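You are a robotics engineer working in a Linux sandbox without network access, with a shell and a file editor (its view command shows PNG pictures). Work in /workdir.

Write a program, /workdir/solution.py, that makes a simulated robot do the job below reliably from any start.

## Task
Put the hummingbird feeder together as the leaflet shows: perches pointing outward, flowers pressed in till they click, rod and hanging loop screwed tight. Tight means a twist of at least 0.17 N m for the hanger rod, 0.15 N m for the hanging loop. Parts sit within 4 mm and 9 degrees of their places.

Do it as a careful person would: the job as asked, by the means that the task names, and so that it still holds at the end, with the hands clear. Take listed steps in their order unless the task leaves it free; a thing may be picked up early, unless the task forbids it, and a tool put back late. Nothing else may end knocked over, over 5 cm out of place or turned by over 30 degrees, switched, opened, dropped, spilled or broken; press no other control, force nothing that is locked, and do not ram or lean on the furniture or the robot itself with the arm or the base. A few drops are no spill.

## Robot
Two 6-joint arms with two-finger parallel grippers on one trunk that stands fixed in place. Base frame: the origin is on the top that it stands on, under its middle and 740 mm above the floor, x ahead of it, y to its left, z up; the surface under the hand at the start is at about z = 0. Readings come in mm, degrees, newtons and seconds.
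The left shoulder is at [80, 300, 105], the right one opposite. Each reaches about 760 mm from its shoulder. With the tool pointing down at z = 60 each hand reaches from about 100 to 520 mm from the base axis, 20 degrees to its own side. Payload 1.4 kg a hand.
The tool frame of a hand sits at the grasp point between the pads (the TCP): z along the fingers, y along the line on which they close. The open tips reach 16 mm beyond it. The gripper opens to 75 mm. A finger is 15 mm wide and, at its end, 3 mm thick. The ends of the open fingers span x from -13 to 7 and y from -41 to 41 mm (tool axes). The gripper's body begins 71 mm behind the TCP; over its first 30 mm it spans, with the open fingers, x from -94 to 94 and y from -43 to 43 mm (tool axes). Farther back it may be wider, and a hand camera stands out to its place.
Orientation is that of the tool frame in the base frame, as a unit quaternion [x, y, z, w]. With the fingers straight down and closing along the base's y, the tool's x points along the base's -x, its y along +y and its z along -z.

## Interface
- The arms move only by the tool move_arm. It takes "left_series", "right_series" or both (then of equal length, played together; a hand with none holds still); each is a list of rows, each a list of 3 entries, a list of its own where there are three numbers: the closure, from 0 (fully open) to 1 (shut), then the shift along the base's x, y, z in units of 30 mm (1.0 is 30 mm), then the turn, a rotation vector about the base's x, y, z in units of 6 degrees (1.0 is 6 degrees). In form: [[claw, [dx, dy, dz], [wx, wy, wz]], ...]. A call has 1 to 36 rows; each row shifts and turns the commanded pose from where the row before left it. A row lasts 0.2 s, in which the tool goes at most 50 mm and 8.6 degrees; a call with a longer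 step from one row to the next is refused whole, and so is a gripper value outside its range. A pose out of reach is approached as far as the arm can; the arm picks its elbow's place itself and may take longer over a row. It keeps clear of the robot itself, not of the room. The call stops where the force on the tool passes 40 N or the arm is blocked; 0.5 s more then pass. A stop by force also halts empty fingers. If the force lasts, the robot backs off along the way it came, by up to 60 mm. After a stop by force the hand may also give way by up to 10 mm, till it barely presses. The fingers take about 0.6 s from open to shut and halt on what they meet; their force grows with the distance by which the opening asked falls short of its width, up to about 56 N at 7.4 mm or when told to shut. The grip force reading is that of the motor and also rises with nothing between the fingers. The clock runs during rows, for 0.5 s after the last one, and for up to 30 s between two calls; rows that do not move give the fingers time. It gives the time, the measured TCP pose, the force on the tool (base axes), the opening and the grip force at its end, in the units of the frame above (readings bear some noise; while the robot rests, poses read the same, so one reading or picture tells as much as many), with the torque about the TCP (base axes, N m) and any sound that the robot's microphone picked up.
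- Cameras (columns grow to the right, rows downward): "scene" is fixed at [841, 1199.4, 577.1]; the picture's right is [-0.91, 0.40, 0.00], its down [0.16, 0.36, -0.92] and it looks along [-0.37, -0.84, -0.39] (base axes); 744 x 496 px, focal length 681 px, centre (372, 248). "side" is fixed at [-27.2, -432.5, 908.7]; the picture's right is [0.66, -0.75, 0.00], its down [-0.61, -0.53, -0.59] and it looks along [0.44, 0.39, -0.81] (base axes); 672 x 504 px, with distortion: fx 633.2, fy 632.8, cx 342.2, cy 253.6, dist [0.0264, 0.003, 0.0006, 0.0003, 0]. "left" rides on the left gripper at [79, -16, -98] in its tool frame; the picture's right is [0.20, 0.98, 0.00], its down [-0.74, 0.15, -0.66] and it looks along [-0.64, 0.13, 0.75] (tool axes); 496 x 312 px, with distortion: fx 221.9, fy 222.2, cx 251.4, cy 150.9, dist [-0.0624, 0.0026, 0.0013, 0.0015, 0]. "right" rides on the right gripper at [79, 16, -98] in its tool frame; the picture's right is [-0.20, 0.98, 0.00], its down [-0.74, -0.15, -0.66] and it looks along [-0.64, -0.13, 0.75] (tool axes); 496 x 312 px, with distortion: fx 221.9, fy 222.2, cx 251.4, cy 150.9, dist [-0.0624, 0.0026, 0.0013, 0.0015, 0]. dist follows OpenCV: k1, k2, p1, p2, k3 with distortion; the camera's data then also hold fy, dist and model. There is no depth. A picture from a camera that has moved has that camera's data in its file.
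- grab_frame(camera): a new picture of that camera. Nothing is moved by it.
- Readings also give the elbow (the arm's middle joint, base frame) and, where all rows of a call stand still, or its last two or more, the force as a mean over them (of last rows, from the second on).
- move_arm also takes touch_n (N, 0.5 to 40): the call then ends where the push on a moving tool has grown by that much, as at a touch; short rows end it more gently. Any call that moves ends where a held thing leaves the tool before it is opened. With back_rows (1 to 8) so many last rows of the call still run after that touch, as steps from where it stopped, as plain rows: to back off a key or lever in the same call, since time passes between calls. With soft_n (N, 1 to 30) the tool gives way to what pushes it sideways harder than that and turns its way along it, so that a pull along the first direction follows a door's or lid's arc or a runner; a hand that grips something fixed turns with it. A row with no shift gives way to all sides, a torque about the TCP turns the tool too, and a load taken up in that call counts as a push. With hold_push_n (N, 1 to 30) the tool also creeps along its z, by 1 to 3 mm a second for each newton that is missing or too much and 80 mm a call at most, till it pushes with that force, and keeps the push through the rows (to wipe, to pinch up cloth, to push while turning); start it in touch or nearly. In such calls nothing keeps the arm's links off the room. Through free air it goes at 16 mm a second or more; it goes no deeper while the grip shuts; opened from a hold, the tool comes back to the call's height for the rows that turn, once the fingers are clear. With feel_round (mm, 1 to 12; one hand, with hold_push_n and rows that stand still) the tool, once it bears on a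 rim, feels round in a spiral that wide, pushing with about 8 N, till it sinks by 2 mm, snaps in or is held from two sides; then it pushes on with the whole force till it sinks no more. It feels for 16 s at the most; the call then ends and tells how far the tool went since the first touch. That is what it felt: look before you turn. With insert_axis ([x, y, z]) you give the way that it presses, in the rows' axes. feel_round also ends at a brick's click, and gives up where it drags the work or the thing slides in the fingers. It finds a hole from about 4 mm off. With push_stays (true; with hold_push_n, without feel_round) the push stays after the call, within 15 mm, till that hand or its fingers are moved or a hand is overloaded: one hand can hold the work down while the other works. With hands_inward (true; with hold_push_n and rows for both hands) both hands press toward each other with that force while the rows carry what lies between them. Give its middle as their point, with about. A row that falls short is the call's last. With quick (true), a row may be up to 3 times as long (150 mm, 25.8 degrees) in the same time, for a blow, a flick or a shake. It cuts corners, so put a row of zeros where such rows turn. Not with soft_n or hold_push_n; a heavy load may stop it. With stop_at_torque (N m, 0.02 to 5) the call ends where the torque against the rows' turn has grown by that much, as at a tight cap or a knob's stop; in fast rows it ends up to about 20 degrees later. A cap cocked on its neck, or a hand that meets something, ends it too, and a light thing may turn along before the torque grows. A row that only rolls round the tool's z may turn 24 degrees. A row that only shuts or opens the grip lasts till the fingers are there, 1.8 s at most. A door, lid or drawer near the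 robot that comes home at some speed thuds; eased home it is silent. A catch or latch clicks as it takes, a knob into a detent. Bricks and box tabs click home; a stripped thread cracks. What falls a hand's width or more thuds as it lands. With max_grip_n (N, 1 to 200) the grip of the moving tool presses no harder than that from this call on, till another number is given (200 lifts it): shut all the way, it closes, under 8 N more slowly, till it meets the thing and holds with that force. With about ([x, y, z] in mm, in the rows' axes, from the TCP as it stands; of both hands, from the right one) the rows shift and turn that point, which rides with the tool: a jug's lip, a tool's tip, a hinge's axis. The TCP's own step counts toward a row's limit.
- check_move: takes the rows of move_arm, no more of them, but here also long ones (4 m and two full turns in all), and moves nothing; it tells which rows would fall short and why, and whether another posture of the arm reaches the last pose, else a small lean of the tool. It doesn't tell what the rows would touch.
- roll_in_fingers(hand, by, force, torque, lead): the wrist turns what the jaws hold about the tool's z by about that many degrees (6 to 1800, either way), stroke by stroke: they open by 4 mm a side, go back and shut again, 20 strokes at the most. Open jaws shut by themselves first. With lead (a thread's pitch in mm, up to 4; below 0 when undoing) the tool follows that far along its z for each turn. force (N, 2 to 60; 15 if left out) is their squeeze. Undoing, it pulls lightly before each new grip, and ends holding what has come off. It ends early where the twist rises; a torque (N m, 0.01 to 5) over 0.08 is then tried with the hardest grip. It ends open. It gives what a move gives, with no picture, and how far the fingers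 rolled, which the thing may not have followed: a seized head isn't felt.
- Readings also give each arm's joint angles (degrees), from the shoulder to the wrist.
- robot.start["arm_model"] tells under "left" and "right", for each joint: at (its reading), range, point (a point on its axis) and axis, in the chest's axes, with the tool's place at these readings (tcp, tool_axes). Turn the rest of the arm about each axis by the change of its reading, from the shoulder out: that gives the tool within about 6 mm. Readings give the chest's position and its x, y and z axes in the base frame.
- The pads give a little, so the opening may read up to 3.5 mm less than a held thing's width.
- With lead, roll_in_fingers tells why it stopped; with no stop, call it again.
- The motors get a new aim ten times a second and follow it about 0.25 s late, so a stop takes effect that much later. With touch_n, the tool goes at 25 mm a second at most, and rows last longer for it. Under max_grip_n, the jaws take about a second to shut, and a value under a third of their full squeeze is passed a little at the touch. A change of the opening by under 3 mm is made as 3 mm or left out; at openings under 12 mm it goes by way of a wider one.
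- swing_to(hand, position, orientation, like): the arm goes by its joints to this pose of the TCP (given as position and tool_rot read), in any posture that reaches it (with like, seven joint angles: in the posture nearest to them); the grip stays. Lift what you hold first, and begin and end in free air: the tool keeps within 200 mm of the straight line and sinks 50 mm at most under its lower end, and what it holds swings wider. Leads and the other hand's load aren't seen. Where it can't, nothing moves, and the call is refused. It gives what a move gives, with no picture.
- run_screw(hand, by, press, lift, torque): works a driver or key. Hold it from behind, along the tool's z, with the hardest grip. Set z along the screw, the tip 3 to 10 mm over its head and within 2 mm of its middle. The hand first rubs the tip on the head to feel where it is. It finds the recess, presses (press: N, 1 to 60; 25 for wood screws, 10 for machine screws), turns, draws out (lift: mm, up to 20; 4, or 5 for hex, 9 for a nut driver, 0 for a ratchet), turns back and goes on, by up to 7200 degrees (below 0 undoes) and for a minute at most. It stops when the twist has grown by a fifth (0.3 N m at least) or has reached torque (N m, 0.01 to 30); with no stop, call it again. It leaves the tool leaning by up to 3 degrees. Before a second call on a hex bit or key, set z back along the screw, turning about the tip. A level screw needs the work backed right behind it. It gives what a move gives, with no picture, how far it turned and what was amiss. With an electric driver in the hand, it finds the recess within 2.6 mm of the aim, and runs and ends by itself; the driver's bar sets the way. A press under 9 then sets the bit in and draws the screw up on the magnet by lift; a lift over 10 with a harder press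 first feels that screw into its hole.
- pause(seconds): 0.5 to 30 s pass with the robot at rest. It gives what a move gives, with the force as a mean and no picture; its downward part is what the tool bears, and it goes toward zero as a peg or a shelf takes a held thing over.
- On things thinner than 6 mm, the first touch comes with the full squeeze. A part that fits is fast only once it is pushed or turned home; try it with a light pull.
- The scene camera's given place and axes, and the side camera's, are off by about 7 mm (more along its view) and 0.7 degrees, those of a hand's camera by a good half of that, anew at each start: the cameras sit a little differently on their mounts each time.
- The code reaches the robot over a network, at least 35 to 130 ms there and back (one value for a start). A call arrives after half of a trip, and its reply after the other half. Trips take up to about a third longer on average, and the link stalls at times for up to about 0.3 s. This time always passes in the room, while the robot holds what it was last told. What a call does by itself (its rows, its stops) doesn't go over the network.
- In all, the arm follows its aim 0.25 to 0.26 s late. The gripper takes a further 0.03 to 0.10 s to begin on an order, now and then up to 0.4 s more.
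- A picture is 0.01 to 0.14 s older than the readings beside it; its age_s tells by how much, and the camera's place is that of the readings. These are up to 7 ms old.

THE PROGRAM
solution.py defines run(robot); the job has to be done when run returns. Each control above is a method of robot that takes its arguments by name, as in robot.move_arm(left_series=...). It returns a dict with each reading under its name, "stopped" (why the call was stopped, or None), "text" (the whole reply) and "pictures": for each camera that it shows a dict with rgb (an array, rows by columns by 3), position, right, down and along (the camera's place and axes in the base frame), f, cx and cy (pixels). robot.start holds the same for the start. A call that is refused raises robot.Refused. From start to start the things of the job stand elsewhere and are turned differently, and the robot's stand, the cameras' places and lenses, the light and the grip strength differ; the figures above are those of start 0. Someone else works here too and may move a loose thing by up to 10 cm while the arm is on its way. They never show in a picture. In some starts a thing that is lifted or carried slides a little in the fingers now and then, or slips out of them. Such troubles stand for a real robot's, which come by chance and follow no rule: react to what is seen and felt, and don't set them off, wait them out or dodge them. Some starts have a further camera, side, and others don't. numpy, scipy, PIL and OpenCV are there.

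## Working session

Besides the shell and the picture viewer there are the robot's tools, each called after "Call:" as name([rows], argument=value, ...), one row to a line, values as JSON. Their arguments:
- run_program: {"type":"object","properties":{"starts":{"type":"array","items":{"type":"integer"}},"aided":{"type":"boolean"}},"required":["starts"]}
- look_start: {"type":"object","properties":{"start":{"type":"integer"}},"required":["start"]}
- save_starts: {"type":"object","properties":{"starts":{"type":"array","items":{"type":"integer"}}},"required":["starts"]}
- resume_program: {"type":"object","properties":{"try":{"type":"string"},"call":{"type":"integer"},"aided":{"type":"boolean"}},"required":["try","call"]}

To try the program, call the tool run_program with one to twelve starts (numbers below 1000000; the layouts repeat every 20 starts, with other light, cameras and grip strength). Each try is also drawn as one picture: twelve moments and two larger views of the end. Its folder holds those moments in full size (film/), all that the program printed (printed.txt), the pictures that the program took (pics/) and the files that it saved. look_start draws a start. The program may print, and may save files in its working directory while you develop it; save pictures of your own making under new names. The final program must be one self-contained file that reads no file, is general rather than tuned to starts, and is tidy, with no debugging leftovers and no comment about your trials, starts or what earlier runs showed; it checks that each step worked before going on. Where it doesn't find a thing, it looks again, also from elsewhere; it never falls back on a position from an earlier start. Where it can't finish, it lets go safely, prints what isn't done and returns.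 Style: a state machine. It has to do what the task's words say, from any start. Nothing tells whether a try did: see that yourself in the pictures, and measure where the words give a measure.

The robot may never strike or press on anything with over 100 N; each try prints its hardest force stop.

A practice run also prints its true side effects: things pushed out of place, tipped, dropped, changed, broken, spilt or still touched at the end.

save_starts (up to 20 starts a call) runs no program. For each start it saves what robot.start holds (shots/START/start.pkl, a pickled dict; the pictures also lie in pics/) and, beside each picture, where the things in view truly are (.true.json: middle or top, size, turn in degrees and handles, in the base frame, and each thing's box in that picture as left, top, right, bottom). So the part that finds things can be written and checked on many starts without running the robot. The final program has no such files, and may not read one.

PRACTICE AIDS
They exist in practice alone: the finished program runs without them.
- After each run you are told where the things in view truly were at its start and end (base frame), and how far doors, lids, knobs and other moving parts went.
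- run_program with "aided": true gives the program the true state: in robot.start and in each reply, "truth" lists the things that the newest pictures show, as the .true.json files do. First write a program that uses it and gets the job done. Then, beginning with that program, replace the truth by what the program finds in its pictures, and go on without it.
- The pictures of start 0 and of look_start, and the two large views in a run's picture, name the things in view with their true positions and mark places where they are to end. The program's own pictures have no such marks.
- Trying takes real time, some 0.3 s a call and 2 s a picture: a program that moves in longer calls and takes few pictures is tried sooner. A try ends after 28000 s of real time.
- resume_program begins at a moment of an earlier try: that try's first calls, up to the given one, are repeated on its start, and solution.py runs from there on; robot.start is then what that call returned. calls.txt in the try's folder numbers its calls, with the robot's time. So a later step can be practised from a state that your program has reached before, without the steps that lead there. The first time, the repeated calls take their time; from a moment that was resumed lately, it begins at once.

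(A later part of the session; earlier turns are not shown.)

Call:
run_program(starts=[85,125,60,78,43,47], aided=true)

```text
start 85: the program ran to its end; ended at 1677 s after 818 calls; force stops 0; side effects: none; picture: runs/058_start85/film.png
truly, at the start (base frame, mm): feeder basin middle [413.0, 41.0, 34.0], turned -87.0 degrees; feeder cover middle [196.0, -75.0, 10.0], turned 156.0 degrees; bird perch middle [173.0, 216.0, 6.0], turned -86.0 degrees; bird perch middle [487.0, 278.0, 6.0], turned 153.0 degrees; bird perch middle [255.0, 100.0, 6.0], turned 28.0 degrees; bird perch middle [304.0, 228.0, 15.0], turned 17.0 degrees; ant moat middle [429.0, -136.0, 10.0], turned -144.0 degrees; feeding flower middle [231.0, 169.0, 11.0], turned 93.0 degrees; feeding flower middle [434.0, 438.0, 11.0], turned 146.0 degrees; feeding flower middle [278.0, 337.0, 11.0], turned 141.0 degrees; feeding flower middle [275.0, 401.0, 11.0], turned 22.0 degrees; hanger rod middle [470.0, -210.0, 66.0], turned -90.0 degrees; hanging loop middle [402.0, -362.0, 8.0], turned 140.0 degrees; leaflet middle [668.0, 95.0, 133.0], turned -95.0 degrees
truly, at the end (base frame, mm): feeder basin middle [329.0, 11.0, 34.0], turned -102.0 degrees; feeder cover middle [329.0, 11.0, 44.0], turned 168.0 degrees; bird perch middle [308.0, -87.0, 24.0], turned -102.0 degrees; bird perch middle [231.0, 32.0, 24.0], turned 168.0 degrees; bird perch middle [427.0, -11.0, 24.0], turned -12.0 degrees; bird perch middle [351.0, 109.0, 24.0], turned 78.0 degrees; ant moat middle [330.0, 11.0, 139.0], turned -145.0 degrees; feeding flower middle [318.0, -38.0, 40.0], turned 89.0 degrees; feeding flower middle [378.0, 0.0, 40.0], turned 116.0 degrees; feeding flower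 middle [340.0, 59.0, 40.0], turned 130.0 degrees; feeding flower middle [280.0, 21.0, 40.0], turned 19.0 degrees; hanger rod middle [329.0, 11.0, 107.0], turned -98.0 degrees; hanging loop middle [329.0, 11.0, 174.0], turned 161.0 degrees
perch 1 is on
perch 2 is on
perch 3 is on
perch 4 is on
cover 1 is on
flower 1 is on
flower 2 is on
flower 3 is on
flower 4 is on
rod 1 is on
rod is tight, at about 0.40 N m
moat 1 is on
loop 1 is on
loop is tight, at about 0.48 N m
the feeder is together

start 125: the program ran to its end; ended at 1803 s after 903 calls; force stops 0; side effects: none; picture: runs/058_start125/film.png
truly, at the start (base frame, mm): feeder basin middle [413.0, 41.0, 34.0], turned -87.0 degrees; feeder cover middle [196.0, -75.0, 10.0], turned 156.0 degrees; bird perch middle [173.0, 216.0, 6.0], turned -86.0 degrees; bird perch middle [487.0, 278.0, 6.0], turned 153.0 degrees; bird perch middle [255.0, 100.0, 6.0], turned 28.0 degrees; bird perch middle [304.0, 228.0, 15.0], turned 17.0 degrees; ant moat middle [429.0, -136.0, 10.0], turned -144.0 degrees; feeding flower middle [231.0, 169.0, 11.0], turned 93.0 degrees; feeding flower middle [434.0, 438.0, 11.0], turned 146.0 degrees; feeding flower middle [278.0, 337.0, 11.0], turned 141.0 degrees; feeding flower middle [275.0, 401.0, 11.0], turned 22.0 degrees; hanger rod middle [470.0, -210.0, 66.0], turned -90.0 degrees; hanging loop middle [402.0, -362.0, 8.0], turned 140.0 degrees; leaflet middle [668.0, 95.0, 133.0], turned -95.0 degrees
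truly, at the end (base frame, mm): feeder basin middle [330.0, 10.0, 34.0], turned -103.0 degrees; feeder cover middle [329.0, 10.0, 44.0], turned 167.0 degrees; bird perch middle [308.0, -88.0, 24.0], turned -103.0 degrees; bird perch middle [232.0, 32.0, 24.0], turned 167.0 degrees; bird perch middle [427.0, -12.0, 24.0], turned -13.0 degrees; bird perch middle [352.0, 108.0, 24.0], turned 77.0 degrees; ant moat middle [330.0, 10.0, 139.0], turned -141.0 degrees; feeding flower middle [318.0, -39.0, 40.0], turned 75.0 degrees; feeding flower middle [378.0, -1.0, 40.0], turned 116.0 degrees; feeding flower middle [340.0, 59.0, 40.0], turned 131.0 degrees; feeding flower middle [280.0, 21.0, 40.0], turned 3.0 degrees; hanger rod middle [330.0, 10.0, 107.0], turned -92.0 degrees; hanging loop middle [330.0, 11.0, 174.0], turned 86.0 degrees
perch 1 is on
perch 2 is on
perch 3 is on
perch 4 is on
cover 1 is on
flower 1 is on
flower 2 is on
flower 3 is on
flower 4 is on
rod 1 is on
take_thread: the right arm was stopped: right hand out of reach, approached as far as the arm can
rod is tight, at about 0.42 N m
moat 1 is on
loop 1 is on
loop is tight, at about 0.43 N m
the feeder is together

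start 60: the program ran to its end; ended at 1949 s after 871 calls; force stops 0; side effects: none; picture: runs/058_start60/film.png
truly, at the start (base frame, mm): feeder basin middle [428.0, 37.0, 34.0], turned -9.0 degrees; feeder cover middle [224.0, -247.0, 10.0], turned -66.0 degrees; bird perch middle [593.0, 464.0, 6.0], turned 56.0 degrees; bird perch middle [498.0, 214.0, 6.0], turned 81.0 degrees; bird perch middle [168.0, 180.0, 6.0], turned 112.0 degrees; bird perch middle [178.0, 259.0, 6.0], turned 154.0 degrees; ant moat middle [504.0, -377.0, 16.0], turned 89.0 degrees; feeding flower middle [265.0, 126.0, 11.0], turned -150.0 degrees; feeding flower middle [234.0, 53.0, 11.0], turned -84.0 degrees; feeding flower middle [502.0, 318.0, 11.0], turned -155.0 degrees; feeding flower middle [275.0, 313.0, 11.0], turned -56.0 degrees; hanger rod middle [470.0, -210.0, 66.0], turned -90.0 degrees; hanging loop middle [510.0, -124.0, 8.0], turned 135.0 degrees; leaflet middle [672.0, 12.0, 133.0], turned -92.0 degrees
truly, at the end (base frame, mm): feeder basin middle [236.0, -47.0, 34.0], turned -67.0 degrees; feeder cover middle [236.0, -47.0, 44.0], turned -69.0 degrees; bird perch middle [196.0, 45.0, 24.0], turned 113.0 degrees; bird perch middle [328.0, -8.0, 24.0], turned 23.0 degrees; bird perch middle [275.0, -139.0, 24.0], turned -67.0 degrees; bird perch middle [143.0, -86.0, 24.0], turned -157.0 degrees; ant moat middle [236.0, -48.0, 139.0], turned -167.0 degrees; feeding flower middle [218.0, -1.0, 40.0], turned -168.0 degrees; feeding flower middle [254.0, -94.0, 40.0], turned -95.0 degrees; feeding flower middle [282.0, -29.0, 40.0], turned 132.0 degrees; feeding flower middle [189.0, -65.0, 40.0], turned -149.0 degrees; hanger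 rod middle [236.0, -47.0, 107.0], turned -109.0 degrees; hanging loop middle [236.0, -48.0, 174.0], turned -72.0 degrees
perch 1 is on
perch 2 is on
perch 3 is on
perch 4 is on
cover 1 is on
flower 1 is on
flower 2 is on
flower 3 is on
flower 4 is on
rod 1 is on
rod is tight, at about 0.37 N m
moat 1 is on
loop 1 is on
loop is tight, at about 0.42 N m
the feeder is together

start 78: the program ran to its end; ended at 1629 s after 760 calls; force stops 0; side effects: none; picture: runs/058_start78/film.png
truly, at the start (base frame, mm): feeder basin middle [381.0, -61.0, 34.0], turned -13.0 degrees; feeder cover middle [232.0, -403.0, 10.0], turned 19.0 degrees; bird perch middle [205.0, 286.0, 6.0], turned -45.0 degrees; bird perch middle [496.0, 338.0, 6.0], turned -138.0 degrees; bird perch middle [412.0, 350.0, 6.0], turned -39.0 degrees; bird perch middle [565.0, 201.0, 6.0], turned 44.0 degrees; ant moat middle [329.0, -227.0, 10.0], turned -139.0 degrees; feeding flower middle [297.0, 185.0, 11.0], turned 80.0 degrees; feeding flower middle [465.0, 268.0, 11.0], turned -76.0 degrees; feeding flower middle [281.0, 94.0, 11.0], turned -1.0 degrees; feeding flower middle [490.0, 113.0, 11.0], turned 47.0 degrees; hanger rod middle [470.0, -310.0, 66.0], turned -90.0 degrees; hanging loop middle [556.0, -391.0, 8.0], turned 50.0 degrees; leaflet middle [609.0, -86.0, 133.0], turned -89.0 degrees
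truly, at the end (base frame, mm): feeder basin middle [239.0, -31.0, 34.0], turned 17.0 degrees; feeder cover middle [239.0, -31.0, 44.0], turned 108.0 degrees; bird perch middle [335.0, -2.0, 24.0], turned 17.0 degrees; bird perch middle [143.0, -60.0, 24.0], turned -163.0 degrees; bird perch middle [268.0, -127.0, 24.0], turned -73.0 degrees; bird perch middle [209.0, 65.0, 24.0], turned 107.0 degrees; ant moat middle [239.0, -31.0, 139.0], turned -151.0 degrees; feeding flower middle [223.0, 16.0, 40.0], turned 75.0 degrees; feeding flower middle [286.0, -15.0, 40.0], turned -83.0 degrees; feeding flower middle [191.0, -47.0, 40.0], turned 4.0 degrees; feeding flower middle [255.0, -78.0, 40.0], turned 153.0 degrees; hanger rod middle [239.0, -31.0, 107.0], turned -69.0 degrees; hanging loop middle [239.0, -30.0, 174.0], turned 89.0 degrees
perch 1 is on
perch 2 is on
perch 3 is on
perch 4 is on
cover 1 is on
flower 1 is on
flower 2 is on
flower 3 is on
flower 4 is on
rod 1 is on
rod is tight, at about 0.40 N m
moat 1 is on
loop 1 is on
loop is tight, at about 0.41 N m
the feeder is together

start 43: the program ran to its end; ended at 1759 s after 827 calls; force stops 0; side effects: none; picture: runs/058_start43/film.png
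truly, at the start (base frame, mm): feeder basin middle [417.0, -127.0, 34.0], turned 173.0 degrees; feeder cover middle [297.0, -401.0, 10.0], turned 176.0 degrees; bird perch middle [156.0, 252.0, 6.0], turned -139.0 degrees; bird perch middle [172.0, 192.0, 6.0], turned 65.0 degrees; bird perch middle [333.0, 72.0, 14.0], turned -18.0 degrees; bird perch middle [224.0, -67.0, 6.0], turned 135.0 degrees; ant moat middle [529.0, -478.0, 10.0], turned 34.0 degrees; feeding flower middle [475.0, 303.0, 11.0], turned -72.0 degrees; feeding flower middle [465.0, 161.0, 11.0], turned 39.0 degrees; feeding flower middle [463.0, 59.0, 11.0], turned 14.0 degrees; feeding flower middle [217.0, 37.0, 11.0], turned -5.0 degrees; hanger rod middle [470.0, -310.0, 66.0], turned -90.0 degrees; hanging loop middle [248.0, -168.0, 8.0], turned -12.0 degrees; leaflet middle [669.0, -3.0, 133.0], turned -94.0 degrees
truly, at the end (base frame, mm): feeder basin middle [337.0, -40.0, 34.0], turned 127.0 degrees; feeder cover middle [336.0, -40.0, 44.0], turned -143.0 degrees; bird perch middle [277.0, 40.0, 24.0], turned 127.0 degrees; bird perch middle [256.0, -100.0, 24.0], turned -143.0 degrees; bird perch middle [397.0, -121.0, 24.0], turned -53.0 degrees; bird perch middle [417.0, 20.0, 24.0], turned 37.0 degrees; ant moat middle [337.0, -41.0, 139.0], turned 54.0 degrees; feeding flower middle [306.0, 0.0, 40.0], turned -81.0 degrees; feeding flower middle [376.0, -10.0, 40.0], turned 22.0 degrees; feeding flower middle [366.0, -80.0, 40.0], turned -8.0 degrees; feeding flower middle [296.0, -70.0, 40.0], turned -9.0 degrees; hanger rod middle [337.0, -40.0, 107.0], turned -78.0 degrees; hanging loop middle [337.0, -40.0, 174.0], turned 46.0 degrees
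approach: the basin is not as it was seen
perch 1 is on
perch 2 is on
perch 3 is on
perch 4 is on
cover 1 is on
flower 1 is on
flower 2 is on
flower 3 is on
flower 4 is on
rod 1 is on
rod is tight, at about 0.40 N m
moat 1 is on
loop 1 is on
loop is tight, at about 0.40 N m
the feeder is together

start 47: the program ran to its end; ended at 1565 s after 701 calls; force stops 0; side effects: none; picture: runs/058_start47/film.png
truly, at the start (base frame, mm): feeder basin middle [229.0, 106.0, 34.0], turned -77.0 degrees; feeder cover middle [242.0, -192.0, 10.0], turned -103.0 degrees; bird perch middle [197.0, 482.0, 6.0], turned -45.0 degrees; bird perch middle [305.0, 435.0, 14.0], turned 36.0 degrees; bird perch middle [199.0, 349.0, 6.0], turned -47.0 degrees; bird perch middle [532.0, 353.0, 6.0], turned 47.0 degrees; ant moat middle [519.0, -274.0, 10.0], turned 115.0 degrees; feeding flower middle [513.0, 491.0, 11.0], turned -102.0 degrees; feeding flower middle [363.0, 538.0, 11.0], turned 62.0 degrees; feeding flower middle [385.0, 159.0, 11.0], turned 6.0 degrees; feeding flower middle [496.0, 239.0, 11.0], turned 144.0 degrees; hanger rod middle [470.0, -110.0, 66.0], turned -90.0 degrees; hanging loop middle [425.0, -279.0, 8.0], turned 1.0 degrees; leaflet middle [644.0, 66.0, 133.0], turned -90.0 degrees
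truly, at the end (base frame, mm): feeder basin middle [250.0, 20.0, 34.0], turned -48.0 degrees; feeder cover middle [249.0, 20.0, 44.0], turned -48.0 degrees; bird perch middle [324.0, 87.0, 24.0], turned 42.0 degrees; bird perch middle [182.0, 94.0, 24.0], turned 132.0 degrees; bird perch middle [317.0, -54.0, 24.0], turned -48.0 degrees; bird perch middle [176.0, -48.0, 24.0], turned -138.0 degrees; ant moat middle [250.0, 20.0, 139.0], turned 158.0 degrees; feeding flower middle [283.0, -17.0, 40.0], turned -119.0 degrees; feeding flower middle [286.0, 53.0, 40.0], turned -5.0 degrees; feeding flower middle [216.0, 57.0, 40.0], turned 12.0 degrees; feeding flower middle [212.0, -14.0, 40.0], turned 140.0 degrees; hanger rod middle [250.0, 20.0, 107.0], turned -90.0 degrees; hanging loop middle [249.0, 20.0, 174.0], turned 163.0 degrees
perch 1 is on
perch 2 is on
perch 3 is on
perch 4 is on
cover 1 is on
flower 1 is on
flower 2 is on
flower 3 is on
flower 4 is on
rod 1 is on
rod is tight, at about 0.35 N m
moat 1 is on
loop 1 is on
loop is tight, at about 0.40 N m
the feeder is together
```

```bash
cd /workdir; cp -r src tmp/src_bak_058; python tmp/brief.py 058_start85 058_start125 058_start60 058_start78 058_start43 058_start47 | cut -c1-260
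```

```text
== 058_start85

70 basin l lay w14 c7.7 t14/14:
91 perch l mount w13.3 c2.7 t15/22: Lhh[10.2] p3=5.4
125 perch l mount w13.3 c3.2 t29/7: Lh[8.5] p3=2.2
149 perch l mount w13.3 c3.1 t22/14: Lhh[9.2] p3=5.3
180 perch l lay w8 c39.4 t45/56: S
206 perch l mount w13.3 c4.2 t29/8: Lhh[10.1] p3=1.5
237 cover r mount w33.5 c1.2 t14/14: Lh[12.7] p3=1.7
261 flower l mount w30 c1.3 t7/7: Lhh[2.3] p3=1.5 <snap> p9=0.6
290 flower l mount w30 c1.3 t7/7: Lh[4.9] p3=2.5 p9=1.4 p16=1.0h <snap> P10
322 flower l mount w30 c1.7 t15/14: Lh[4.7] p3=2.1 p9=2.0 <snap> p16=0.8
350 flower l mount w30 c1.9 t14/15: Lhh[4.7] p3=4.4 p9=1.8 <snap> p16=1.0
387 rod r mount w5.5 c2.1 t22/22: Lh[1.3] p3=1.5 Tsssssssssssssssssssssssssssssssssssssssssssss| 175:-0.03 170:0.03 165:0.28 160:0.34 154:0.46 {rod-basin 18 loop-rod 224 basin -102}
652 moat r mount w49.4 c2.2 t22/21: LWh[25.8] p3=-0.5
680 loop r lay w19.7 c16.5 t6/9: S
708 loop r mount w19.7 c7.4 t42/59: LWh[2.4] p3=1.2 Tsssssss| T 14:-0.03 9:0.02 4:0.30 -2:0.36 -8:0.40 -13:0.43 -19:0.54 {rod-basin 4 loop-rod 259 basin -102} I end call 818 t 1677 cpu 69 wall 2080 mem 483
== 058_start125

70 basin l lay w14 c7.8 t14/14:
92 perch l mount w13.3 c2.5 t14/22: Lhhh[9.6] p3=3.2
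125 perch l mount w13.3 c3.0 t29/8: Lhh[8.5] p3=1.3
155 perch l mount w13.3 c3.1 t22/14: Lhh[15.9]hh[15.5] LWhh[11.4] p3=4.9
209 perch l lay w8 c38.9 t45/56: S
237 perch l mount w13.3 c4.7 t29/7: Lh[10.2] p3=2.5
267 cover r mount w33.5 c1.2 t14/14: Lh[11.1] p3=1.1
293 flower l mount w30 c1.3 t7/7: Lh[2.6] p3=2.3 p9=0.9 <snap> p16=-0.3
319 flower l mount w30 c1.3 t7/7: Lh[3.5] p3=2.3 p9=2.1 <snap> p16=1.1
345 flower l mount w30 c1.7 t7/7: Lh[4.2] p3=3.4 p9=2.2 <snap> p16=1.8
373 flower l mount w30 c1.9 t14/14: Lh[3.2] p3=3.8 p9=2.0 <snap> p16=1.0
401 rod r mount w5.5 c2.1 t22/22: Lh[0.1] p3=0.6 Tsss|s|s| -24:-0.05 -29:0.00 -35:0.05 -42:0.07 -47:0.03 -53:0.05 -59:0.08 {rod-basin 235 loop-rod 7 basin -102} Tss|s|ss|sss|sssssss|s|s| -25:0.00 -29:0.00 -35:0.06 -41:0.06 -47:0.06 -53:0.04 -59:0.07 {rod-basin
740 moat r mount w49.4 c2.1 t22/22: LWhh[23.1] p3=-0.6
780 loop r lay w19.7 c15.7 t6/9: S
806 loop l mount w19.7 c7.4 t41/59:
810 loop l mount w19.7 c7.5 t41/59: LWh[0.3] p3=1.3 Tsssssss| -55:-0.05 -59:0.05 -65:0.26 -71:0.30 -77:0.35 -83:0.32 -89:0.44 -95:0.49 {rod-basin 11 loop-rod 178 basin -103} I end call 903 t 1803 cpu 71 wall 2229 mem 484
== 058_start60

68 basin l lay w14 c5.9 t22/22:
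89 perch l mount w13.3 c3.2 t22/14: Lh[10.5] p3=2.4
114 perch l lay w13.3 c5.0 t15/14: S
141 perch r mount w13.3 c2.0 t21/15: Lhh[8.9] p3=1.2
176 perch l lay w13.3 c7.2 t30/29: S
204 perch l mount w13.3 c2.2 t22/15: Lh[8.9] p3=1.4
232 perch l lay w13.3 c10.5 t36/28: S
257 perch r mount w13.3 c2.3 t14/23: Lhhh[10.5] p3=1.8
292 cover r mount w33.5 c1.0 t7/7: Lh[9.3] p3=2.3
313 flower l mount w30 c1.3 t7/7: Lhh[3.9] p3=1.0 p9=0.6 <snap> p16=-0.1
347 flower r mount w30 c1.4 t7/7: Lh[2.4] p3=2.0 p9=2.2 <snap> p16=0.8
372 flower l mount w30 c1.8 t7/7: Lh[2.7] p3=2.0 <snap> p9=1.2
403 flower l lay w8 c50.7 t37/55: S
430 flower r lay w30 c33.4 t24/22: S
458 flower r mount w30 c1.9 t19/22:
462 flower r mount w30 c2.0 t13/29: Lh[4.9] p3=5.2 p9=5.4 p16=6.3~5.6~5.6h <snap> P10
505 rod r mount w5.5 c1.8 t22/22: Lhh[1.3] p3=0.5 Tssssssssssssssssssssssss| 181:0.01 176:-0.01 171:0.28 166:0.26 160:0.42 155:0.43 148:0.33 {rod-basin 328 loop-rod 233 basin -66}
681 moat r mount w49.4 c2.1 t9/22: LWh[31.0]hh[26.8] p3=2.9
728 loop r lay w19.7 c15.5 t19/20:
732 loop r lay w19.7 c16.2 t18/13:
735 loop r lay w19.7 c16.3 t17/19: S
761 loop l mount w19.7 c7.5 t44/60:
764 loop l mount w19.7 c7.0 t41/60: LWh[7.3]hh[3.1] p3=1.0 Tsssssss| -35:-0.03 -39:0.05 -45:0.27 -50:0.31 -56:0.26 -61:0.39 -68:0.40 -73:0.48 {rod-basin 318 loop-rod 37 basin -67} I end call 871 t 1949 cpu 86 wall 2287 mem 485
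== 058_start78

68 basin r lay w14 c3.5 t14/14:
91 perch l mount w13.3 c2.1 t21/14: Lh[10.2] p3=0.2
114 perch l mount w13.3 c2.8 t22/15: Lhh[12.9] p3=2.6
142 perch l mount w13.3 c3.3 t8/29: Lh[7.5] p3=3.6
166 perch l lay w13.3 c7.9 t30/29: S
192 perch r mount w13.3 c2.1 t21/15: Lhh[10.2] p3=0.9
217 cover r mount w33.5 c0.9 t7/7: Lh[10.2] p3=2.2
239 flower l mount w30 c1.2 t7/7: Lhh[3.4] p3=0.7 p9=-0.7 <snap> p16=-1.8
267 flower l mount w30 c1.3 t7/7: Lh[3.1] p3=2.3 p9=1.1 <snap> p16=0.0
294 flower l mount w30 c1.6 t14/15: Lhh[2.5] p3=3.0 p9=1.5 <snap> p16=0.8
328 flower l lay w8 c51.2 t37/60: S
354 flower l lay w30 c34.0 t8/22: S
379 flower l mount w30 c3.5 t18/22: Lhh[3.5] p3=2.7 p9=2.8 p16=2.8h <snap> P10
419 rod r mount w5.5 c1.7 t22/22: Lh[0.8] p3=1.2 Tssssssssssssssssssssssssss| 16:-0.03 11:0.06 6:0.34 1:0.38 -5:0.46 {rod-basin 285 loop-rod 108 basin 17}
587 moat r mount w49.4 c1.7 t22/22: LWh[31.0]h[24.7] p3=-0.4
626 loop r lay w19.7 c39.0 t19/19: S
655 loop r mount w19.7 c18.9 t28/74: LWh[8.3]hh[2.2] p3=-0.3 Tsssssss| 121:0.01 116:0.08 111:0.29 105:0.37 100:0.38 94:0.44 88:0.47 {rod-basin 274 loop-rod 158 basin 17} I end call 760 t 1629 cpu 75 wall 1970 mem 484
== 058_start43

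71 basin r lay w14 c10.1 t14/14: !!(the basin is not as it was seen @71) R FF
87 basin r lay w14 c10.6 t14/14:
109 perch l mount w13.3 c2.4 t22/15: Lh[12.5] p3=1.8
134 perch l mount w13.3 c2.7 t22/15: Lh[13.9]~7.8 p3=0.5
164 perch l lay w13.3 c4.6 t7/7: S
190 perch r mount w13.3 c1.9 t21/15: Lhh[13.3] p3=1.8
217 perch r lay w5.7 c17.1 t42/42: S
244 perch r mount w13.3 c2.0 t21/15: Lh[11.9] p3=1.2
267 cover r mount w33.5 c1.1 t14/15: Lh[10.1] p3=2.2
291 flower r mount w30 c1.4 t7/7: Lh[5.2] p3=1.0 <snap> p9=0.4
316 flower l mount w30 c1.7 t14/14: Lh[5.2] p3=1.3 <snap> p9=0.7
347 flower l mount w30 c2.2 t22/22: Lhh[6.6] p3=1.0 <snap> p9=-0.1
371 flower l mount w30 c3.0 t22/22: Lh[2.3] p3=2.9 p9=1.8 <snap> p16=1.6
397 rod r mount w5.5 c2.0 t22/22: Lhh[3.9] p3=0.5 Tsssssssssssssssssssssssssssssssssssssssssssssssss| 166:-0.03 161:0.03 157:0.26 151:0.36 145:0.46 {rod-basin 169 loop-rod 52 basin 127}
693 moat r mount w49.4 c3.0 t30/29: LWh[24.9] p3=-0.6
728 loop r mount w19.7 c7.0 t42/60: LWhh[1.4] p3=0.6 Tsssssss| 84:-0.03 79:0.03 75:0.23 69:0.29 63:0.36 57:0.37 51:0.41 46:0.46 {rod-basin 155 loop-rod 124 basin 127} I end call 827 t 1759 cpu 68 wall 2197 mem 485
== 058_start47
 S
76 basin l lay w14 c2.7 t7/7:
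97 perch l mount w13.3 c1.9 t19/14: Lh[11.0] p3=1.9
120 perch l mount w13.3 c2.3 t21/14: Lh[10.9] p3=3.2
141 perch l lay w13.3 c5.2 t15/14: S
166 perch l mount w13.3 c2.0 t21/15: Lh[11.2] p3=2.8
188 perch l lay w5.7 c16.6 t48/34: S
215 perch r mount w13.3 c2.6 t23/15: Lh[11.1] p3=1.4
239 cover r mount w33.5 c1.1 t14/14: Lhh[11.0] p3=1.8
263 flower l mount w30 c1.3 t7/7: Lh[3.1] p3=1.8 <snap> p9=0.5
286 flower l mount w30 c1.4 t7/7: Lh[3.6] p3=1.5 <snap> p9=0.3
309 flower l mount w30 c1.7 t14/15: Lh[4.2] p3=0.9 p9=-0.1 <snap> p16=-1.0
334 flower l mount w30 c2.5 t22/22: Lh[3.5] p3=2.3 p9=0.4 <snap> p16=-1.0
359 rod r mount w5.5 c2.5 t22/22: Lh[7.0]h[1.0] p3=0.3 Tssssssssssssssssssssssssssssss| 71:-0.02 67:-0.01 61:0.17 55:0.19 50:0.27 44:0.36 38:0.41 {rod-basin 328 loop-rod 80 basin -47}
557 moat r mount w49.4 c2.1 t22/22: Lh[32.2]h[31.7] LWhh[26.8] p3=-0.6
607 loop r mount w19.7 c8.2 t41/59: LWh[0.2] p3=1.4 Tsssssss| T 10:-0.03 4:-0.01 -1:0.27 -6:0.35 -12:0.37 -18:0.46 {rod-basin 318 loop-rod 253 basin -48} I end call 701 t 1565 cpu 75 wall 1866 mem 485
```

```bash
cd /workdir; python tmp/brief.py 058_start125 | grep "^401"; awk '/^take_thread/{f=1} f' runs/058_start125/log.txt | grep "STOP\|SHORT\|take_thread\|TROUBLE\|swing\|truth" | cut -c1-230 | head -70
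```

```text
401 rod r mount w5.5 c2.1 t22/22: Lh[0.1] p3=0.6 Tsss|s|s| -24:-0.05 -29:0.00 -35:0.05 -42:0.07 -47:0.03 -53:0.05 -59:0.08 {rod-basin 235 loop-rod 7 basin -102} Tss|s|ss|sss|sssssss|s|s| -25:0.00 -29:0.00 -35:0.06 -41:0.06 -47:0.06 -53:0.04 -59:0.07 {rod-basin 23 loop-rod 219 basin -102} T !!(the right arm was stopped: right hand out of reach, approached as far as the arm can @569) R Tssssssssssssssssssssssssssssss| 175:-0.03 171:0.04 166:0.26 160:0.40 155:0.48 {rod-basin 23 loop-rod 219 basin -102}
take_thread call 427 t 876
   swing to -75 at -75 F [ 2.8  2.2 -0.1] Mz 0.08 z 76.7 off [0.9 1.6] r lean 17
   swing to -25 at -25 F [-3.2 -2.4 -0.6] Mz -0.02 z 76.4 off [-1.  -1.3] r lean 17
  truth [329.0, 10.0, 113.0] -118.0 0 mine [327.9  10.4 113.7] rod-basin 344 loop-rod 258 basin -102
   swing to -75 at -75 F [ 3.4  1.6 -0.3] Mz 0.07 z 76.2 off [0.9 0.6] r lean 17
   swing to -25 at -25 F [-3.2 -2.3 -0.9] Mz -0.03 z 75.8 off [-1.8 -0.3] r lean 17
  truth [330.0, 10.0, 113.0] -168.0 0 mine [327.8  10.2 113.8] rod-basin 294 loop-rod 308 basin -102
  STOP stopped in row 4 (right hand): the torque grew by the amount asked; the commanded pose is now the me ([-3.8, -1.2, -2.0], [-0.02, 0.0, -0.05], [37.5, 37.3, 0.0, 70.3, 75.6, 72.6, 68.9])
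   swing to -25 at -23 F [-3.2 -2.4 -1.3] Mz -0.04 z 74.8 off [ 1.6 -2.4] r lean 17
  truth [330.0, 10.0, 113.0] -175.0 0 mine [327.8  10.3 113.9] rod-basin 287 loop-rod 315 basin -102
  STOP stopped in row 4 (right hand): the torque grew by the amount asked; the commanded pose is now the me ([-3.3, -1.4, -2.1], [-0.09, 0.0, -0.05], [36.6, 33.4, 0.0, 76.5, 70.7, 72.5, 76.6])
   swing to -25 at -23 F [-3.4 -2.5 -1. ] Mz -0.01 z 77.2 off [ 0.5 -1.9] r lean 17
  truth [330.0, 10.0, 113.0] 169.0 0 mine [328.2  10.3 113.5] rod-basin 271 loop-rod 331 basin -102
  STOP stopped in row 3 (right hand): the torque grew by the amount asked; the commanded pose is now the me ([-3.9, -0.4, -2.9], [-0.25, 0.13, -0.06], [37.3, 38.5, 0.0, 68.0, 77.3, 73.0, 66.1])
  truth [330.0, 10.0, 113.0] 163.0 0 mine [329.8   9.  107.8] rod-basin 265 loop-rod 337 basin -102
   swing to -25 at -24 F [-2.9 -2.  -1.1] Mz -0.05 z 75.5 off [3.9 0.3] r lean 17
   swing to -31 at -29 F [3.2 2.6 0.5] Mz 0.00 z 77.6 off [2.7 0.4] r lean 17
   swing to -37 at -35 F [2.3 1.7 9.5] Mz 0.05 z 77.1 off [2.4 0.4] r lean 17
   swing to -43 at -42 F [ 2.1  1.4 10. ] Mz 0.07 z 77.1 off [2.2 0.2] r lean 17
   swing to -49 at -47 F [ 1.6  1.6 10.4] Mz 0.03 z 77.3 off [1.9 0. ] r lean 17
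   swing to -55 at -53 F [ 1.5  1.1 10.5] Mz 0.05 z 77.4 off [ 1.6 -0.1] r lean 17
   swing to -61 at -59 F [ 0.9  2.  10.4] Mz 0.08 z 77.1 off [ 1.7 -0.5] r lean 17
  truth [330.0, 10.0, 113.0] 133.0 0 mine [329.9   9.  113.4] rod-basin 235 loop-rod 7 basin -102
take_thread call 468 t 939
   swing to -75 at -73 F [2.6 1.  0.4] Mz 0.05 z 78.2 off [ 2.4 -1.2] r lean 17
   swing to -25 at -24 F [-3.4 -2.3 -1. ] Mz -0.03 z 77.6 off [ 1.7 -1. ] r lean 17
  truth [330.0, 10.0, 113.0] 84.0 0 mine [328.   10.  113.6] rod-basin 186 loop-rod 56 basin -102
  STOP stopped in row 3 (right hand): the torque grew by the amount asked; the commanded pose is now the me ([-2.7, -1.4, -1.0], [-0.19, 0.09, -0.02], [37.2, 38.3, 0.0, 68.2, 77.1, 72.7, 66.6])
   swing to -25 at -22 F [-3.2 -2.1 -0.8] Mz -0.03 z 77.1 off [ 2.1 -1.8] r lean 17
  truth [330.0, 10.0, 113.0] 78.0 0 mine [328.1  10.1 113.6] rod-basin 180 loop-rod 62 basin -102
  STOP stopped in row 3 (right hand): the torque grew by the amount asked; the commanded pose is now the me ([-2.7, -0.2, -1.9], [-0.14, 0.08, -0.08], [37.3, 39.2, 0.0, 66.7, 78.1, 73.2, 64.7])
   swing to -25 at -24 F [-3.6 -2.6 -0.8] Mz -0.02 z 77.8 off [ 1.8 -0.9] r lean 17
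  truth [330.0, 10.0, 113.0] 73.0 0 mine [328.1  10.2 113.5] rod-basin 175 loop-rod 67 basin -102
   swing to -75 at -73 F [ 2.4  0.7 -0.1] Mz 0.07 z 77.9 off [ 1.9 -1.1] r lean 17
   swing to -25 at -24 F [-3.2 -2.6 -0.6] Mz -0.01 z 77.9 off [ 1.7 -0.7] r lean 17
  truth [330.0, 10.0, 113.0] 26.0 0 mine [328.3  10.4 113.3] rod-basin 128 loop-rod 114 basin -102
  STOP stopped in row 4 (right hand): the torque grew by the amount asked; the commanded pose is now the me ([-3.6, -1.3, -3.6], [-0.12, 0.0, -0.07], [36.8, 35.6, 0.0, 72.2, 74.2, 72.6, 71.3])
   swing to -25 at -24 F [-3.3 -2.2 -0.7] Mz -0.03 z 76.6 off [ 2.8 -1.3] r lean 17
  truth [330.0, 10.0, 113.0] 16.0 0 mine [328.2  10.2 113.2] rod-basin 118 loop-rod 124 basin -102
   swing to -75 at -73 F [2.6 0.5 0.2] Mz 0.02 z 77.1 off [ 2.1 -2. ] r lean 17
   swing to -25 at -24 F [-2.9 -2.5 -0.8] Mz -0.07 z 77.9 off [ 1.3 -0.8] r lean 17
  truth [330.0, 10.0, 112.0] -33.0 0 mine [328.1  10.3 113.1] rod-basin 69 loop-rod 173 basin -102
   swing to -75 at -74 F [2.6 1.  0.2] Mz 0.07 z 78.1 off [ 1.8 -0.8] r lean 17
   swing to -25 at -24 F [-3.4 -2.6 -0.9] Mz -0.02 z 78.2 off [ 1.2 -0.2] r lean 17
  truth [330.0, 10.0, 112.0] -83.0 0 mine [328.2  10.3 112.9] rod-basin 19 loop-rod 223 basin -102
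  STOP stopped in row 4 (right hand): the torque grew by the amount asked; the commanded pose is now the me ([-4.0, -0.9, -3.1], [-0.11, 0.12, -0.02], [36.9, 35.9, 0.0, 71.9, 74.5, 72.4, 70.9])
   swing to -25 at -24 F [-3.4 -2.7 -0.7] Mz -0.02 z 77.2 off [0.7 0.2] r lean 17
  truth [330.0, 10.0, 112.0] -93.0 0 mine [328.1  10.1 113.1] rod-basin 9 loop-rod 233 basin -102
   swing to -75 at -73 F [2.2 0.7 0.2] Mz 0.09 z 78.2 off [1.6 0.1] r lean 17
   swing to -25 at -24 F [-3.3 -2.4 -0.5] Mz -0.03 z 78.8 off [ 2.3 -0. ] r lean 17
  truth [330.0, 10.0, 112.0] -142.0 0 mine [328.4  10.  113.1] rod-basin 320 loop-rod 282 basin -102
   swing to -75 at -73 F [2.4 1.1 0.4] Mz 0.03 z 78.6 off [ 1.6 -0.4] r lean 17
   swing to -25 at -24 F [-3.5 -2.4 -0.7] Mz -0.04 z 80.1 off [ 1.1 -0.4] r lean 17
  truth [330.0, 10.0, 112.0] 168.0 0 mine [327.8   9.7 112.8] rod-basin 270 loop-rod 332 basin -102
   swing to -75 at -73 F [2.5 1.4 0.7] Mz 0.02 z 79.4 off [ 2.  -0.5] r lean 17
   swing to -25 at -24 F [-3.  -2.4 -0.6] Mz -0.02 z 79.1 off [1.2 0.5] r lean 17
  truth [330.0, 10.0, 112.0] 120.0 0 mine [327.9  10.1 112.7] rod-basin 222 loop-rod 20 basin -102
   swing to -75 at -73 F [3.  1.3 0.3] Mz 0.07 z 79.1 off [ 1.7 -0.2] r lean 17
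   swing to -25 at -24 F [-2.8 -2.2 -0.9] Mz -0.03 z 79.1 off [2.1 0.6] r lean 17
  truth [330.0, 10.0, 112.0] 73.0 0 mine [328.1  10.2 112.5] rod-basin 175 loop-rod 67 basin -102
   swing to -75 at -73 F [2.8 1.2 0.4] Mz 0.05 z 78.9 off [ 1.7 -0.5] r lean 17
   swing to -25 at -24 F [-3.4 -2.7 -1.2] Mz -0.01 z 78.0 off [0.7 0.4] r lean 17
  truth [330.0, 10.0, 112.0] 27.0 0 mine [328.   10.  112.2] rod-basin 129 loop-rod 113 basin -102
   swing to -75 at -73 F [2.7 0.9 0.4] Mz 0.07 z 78.6 off [1.4 0.5] r lean 17
   swing to -25 at -24 F [-3.5 -2.4 -0.8] Mz -0.05 z 77.8 off [1.6 0.1] r lean 17
  truth [330.0, 10.0, 111.0] -21.0 0 mine [328.2  10.1 112.3] rod-basin 81 loop-rod 161 basin -102
  STOP stopped in row 4 (right hand): the torque grew by the amount asked; the commanded pose is now the me ([-3.9, -0.9, -2.7], [-0.25, 0.14, -0.05], [37.0, 36.2, 0.0, 71.6, 74.6, 72.6, 70.1])
   swing to -25 at -24 F [-3.1 -2.6 -1. ] Mz -0.05 z 76.6 off [ 0.5 -1.1] r lean 17
  truth [330.0, 10.0, 111.0] -30.0 0 mine [328.1   9.9 112.3] rod-basin 72 loop-rod 170 basin -102
  STOP stopped in row 4 (right hand): the torque grew by the amount asked; the commanded pose is now the me ([-3.4, -1.1, -2.2], [-0.2, 0.11, -0.08], [36.9, 36.2, 0.0, 71.9, 74.4, 72.2, 70.2])
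```

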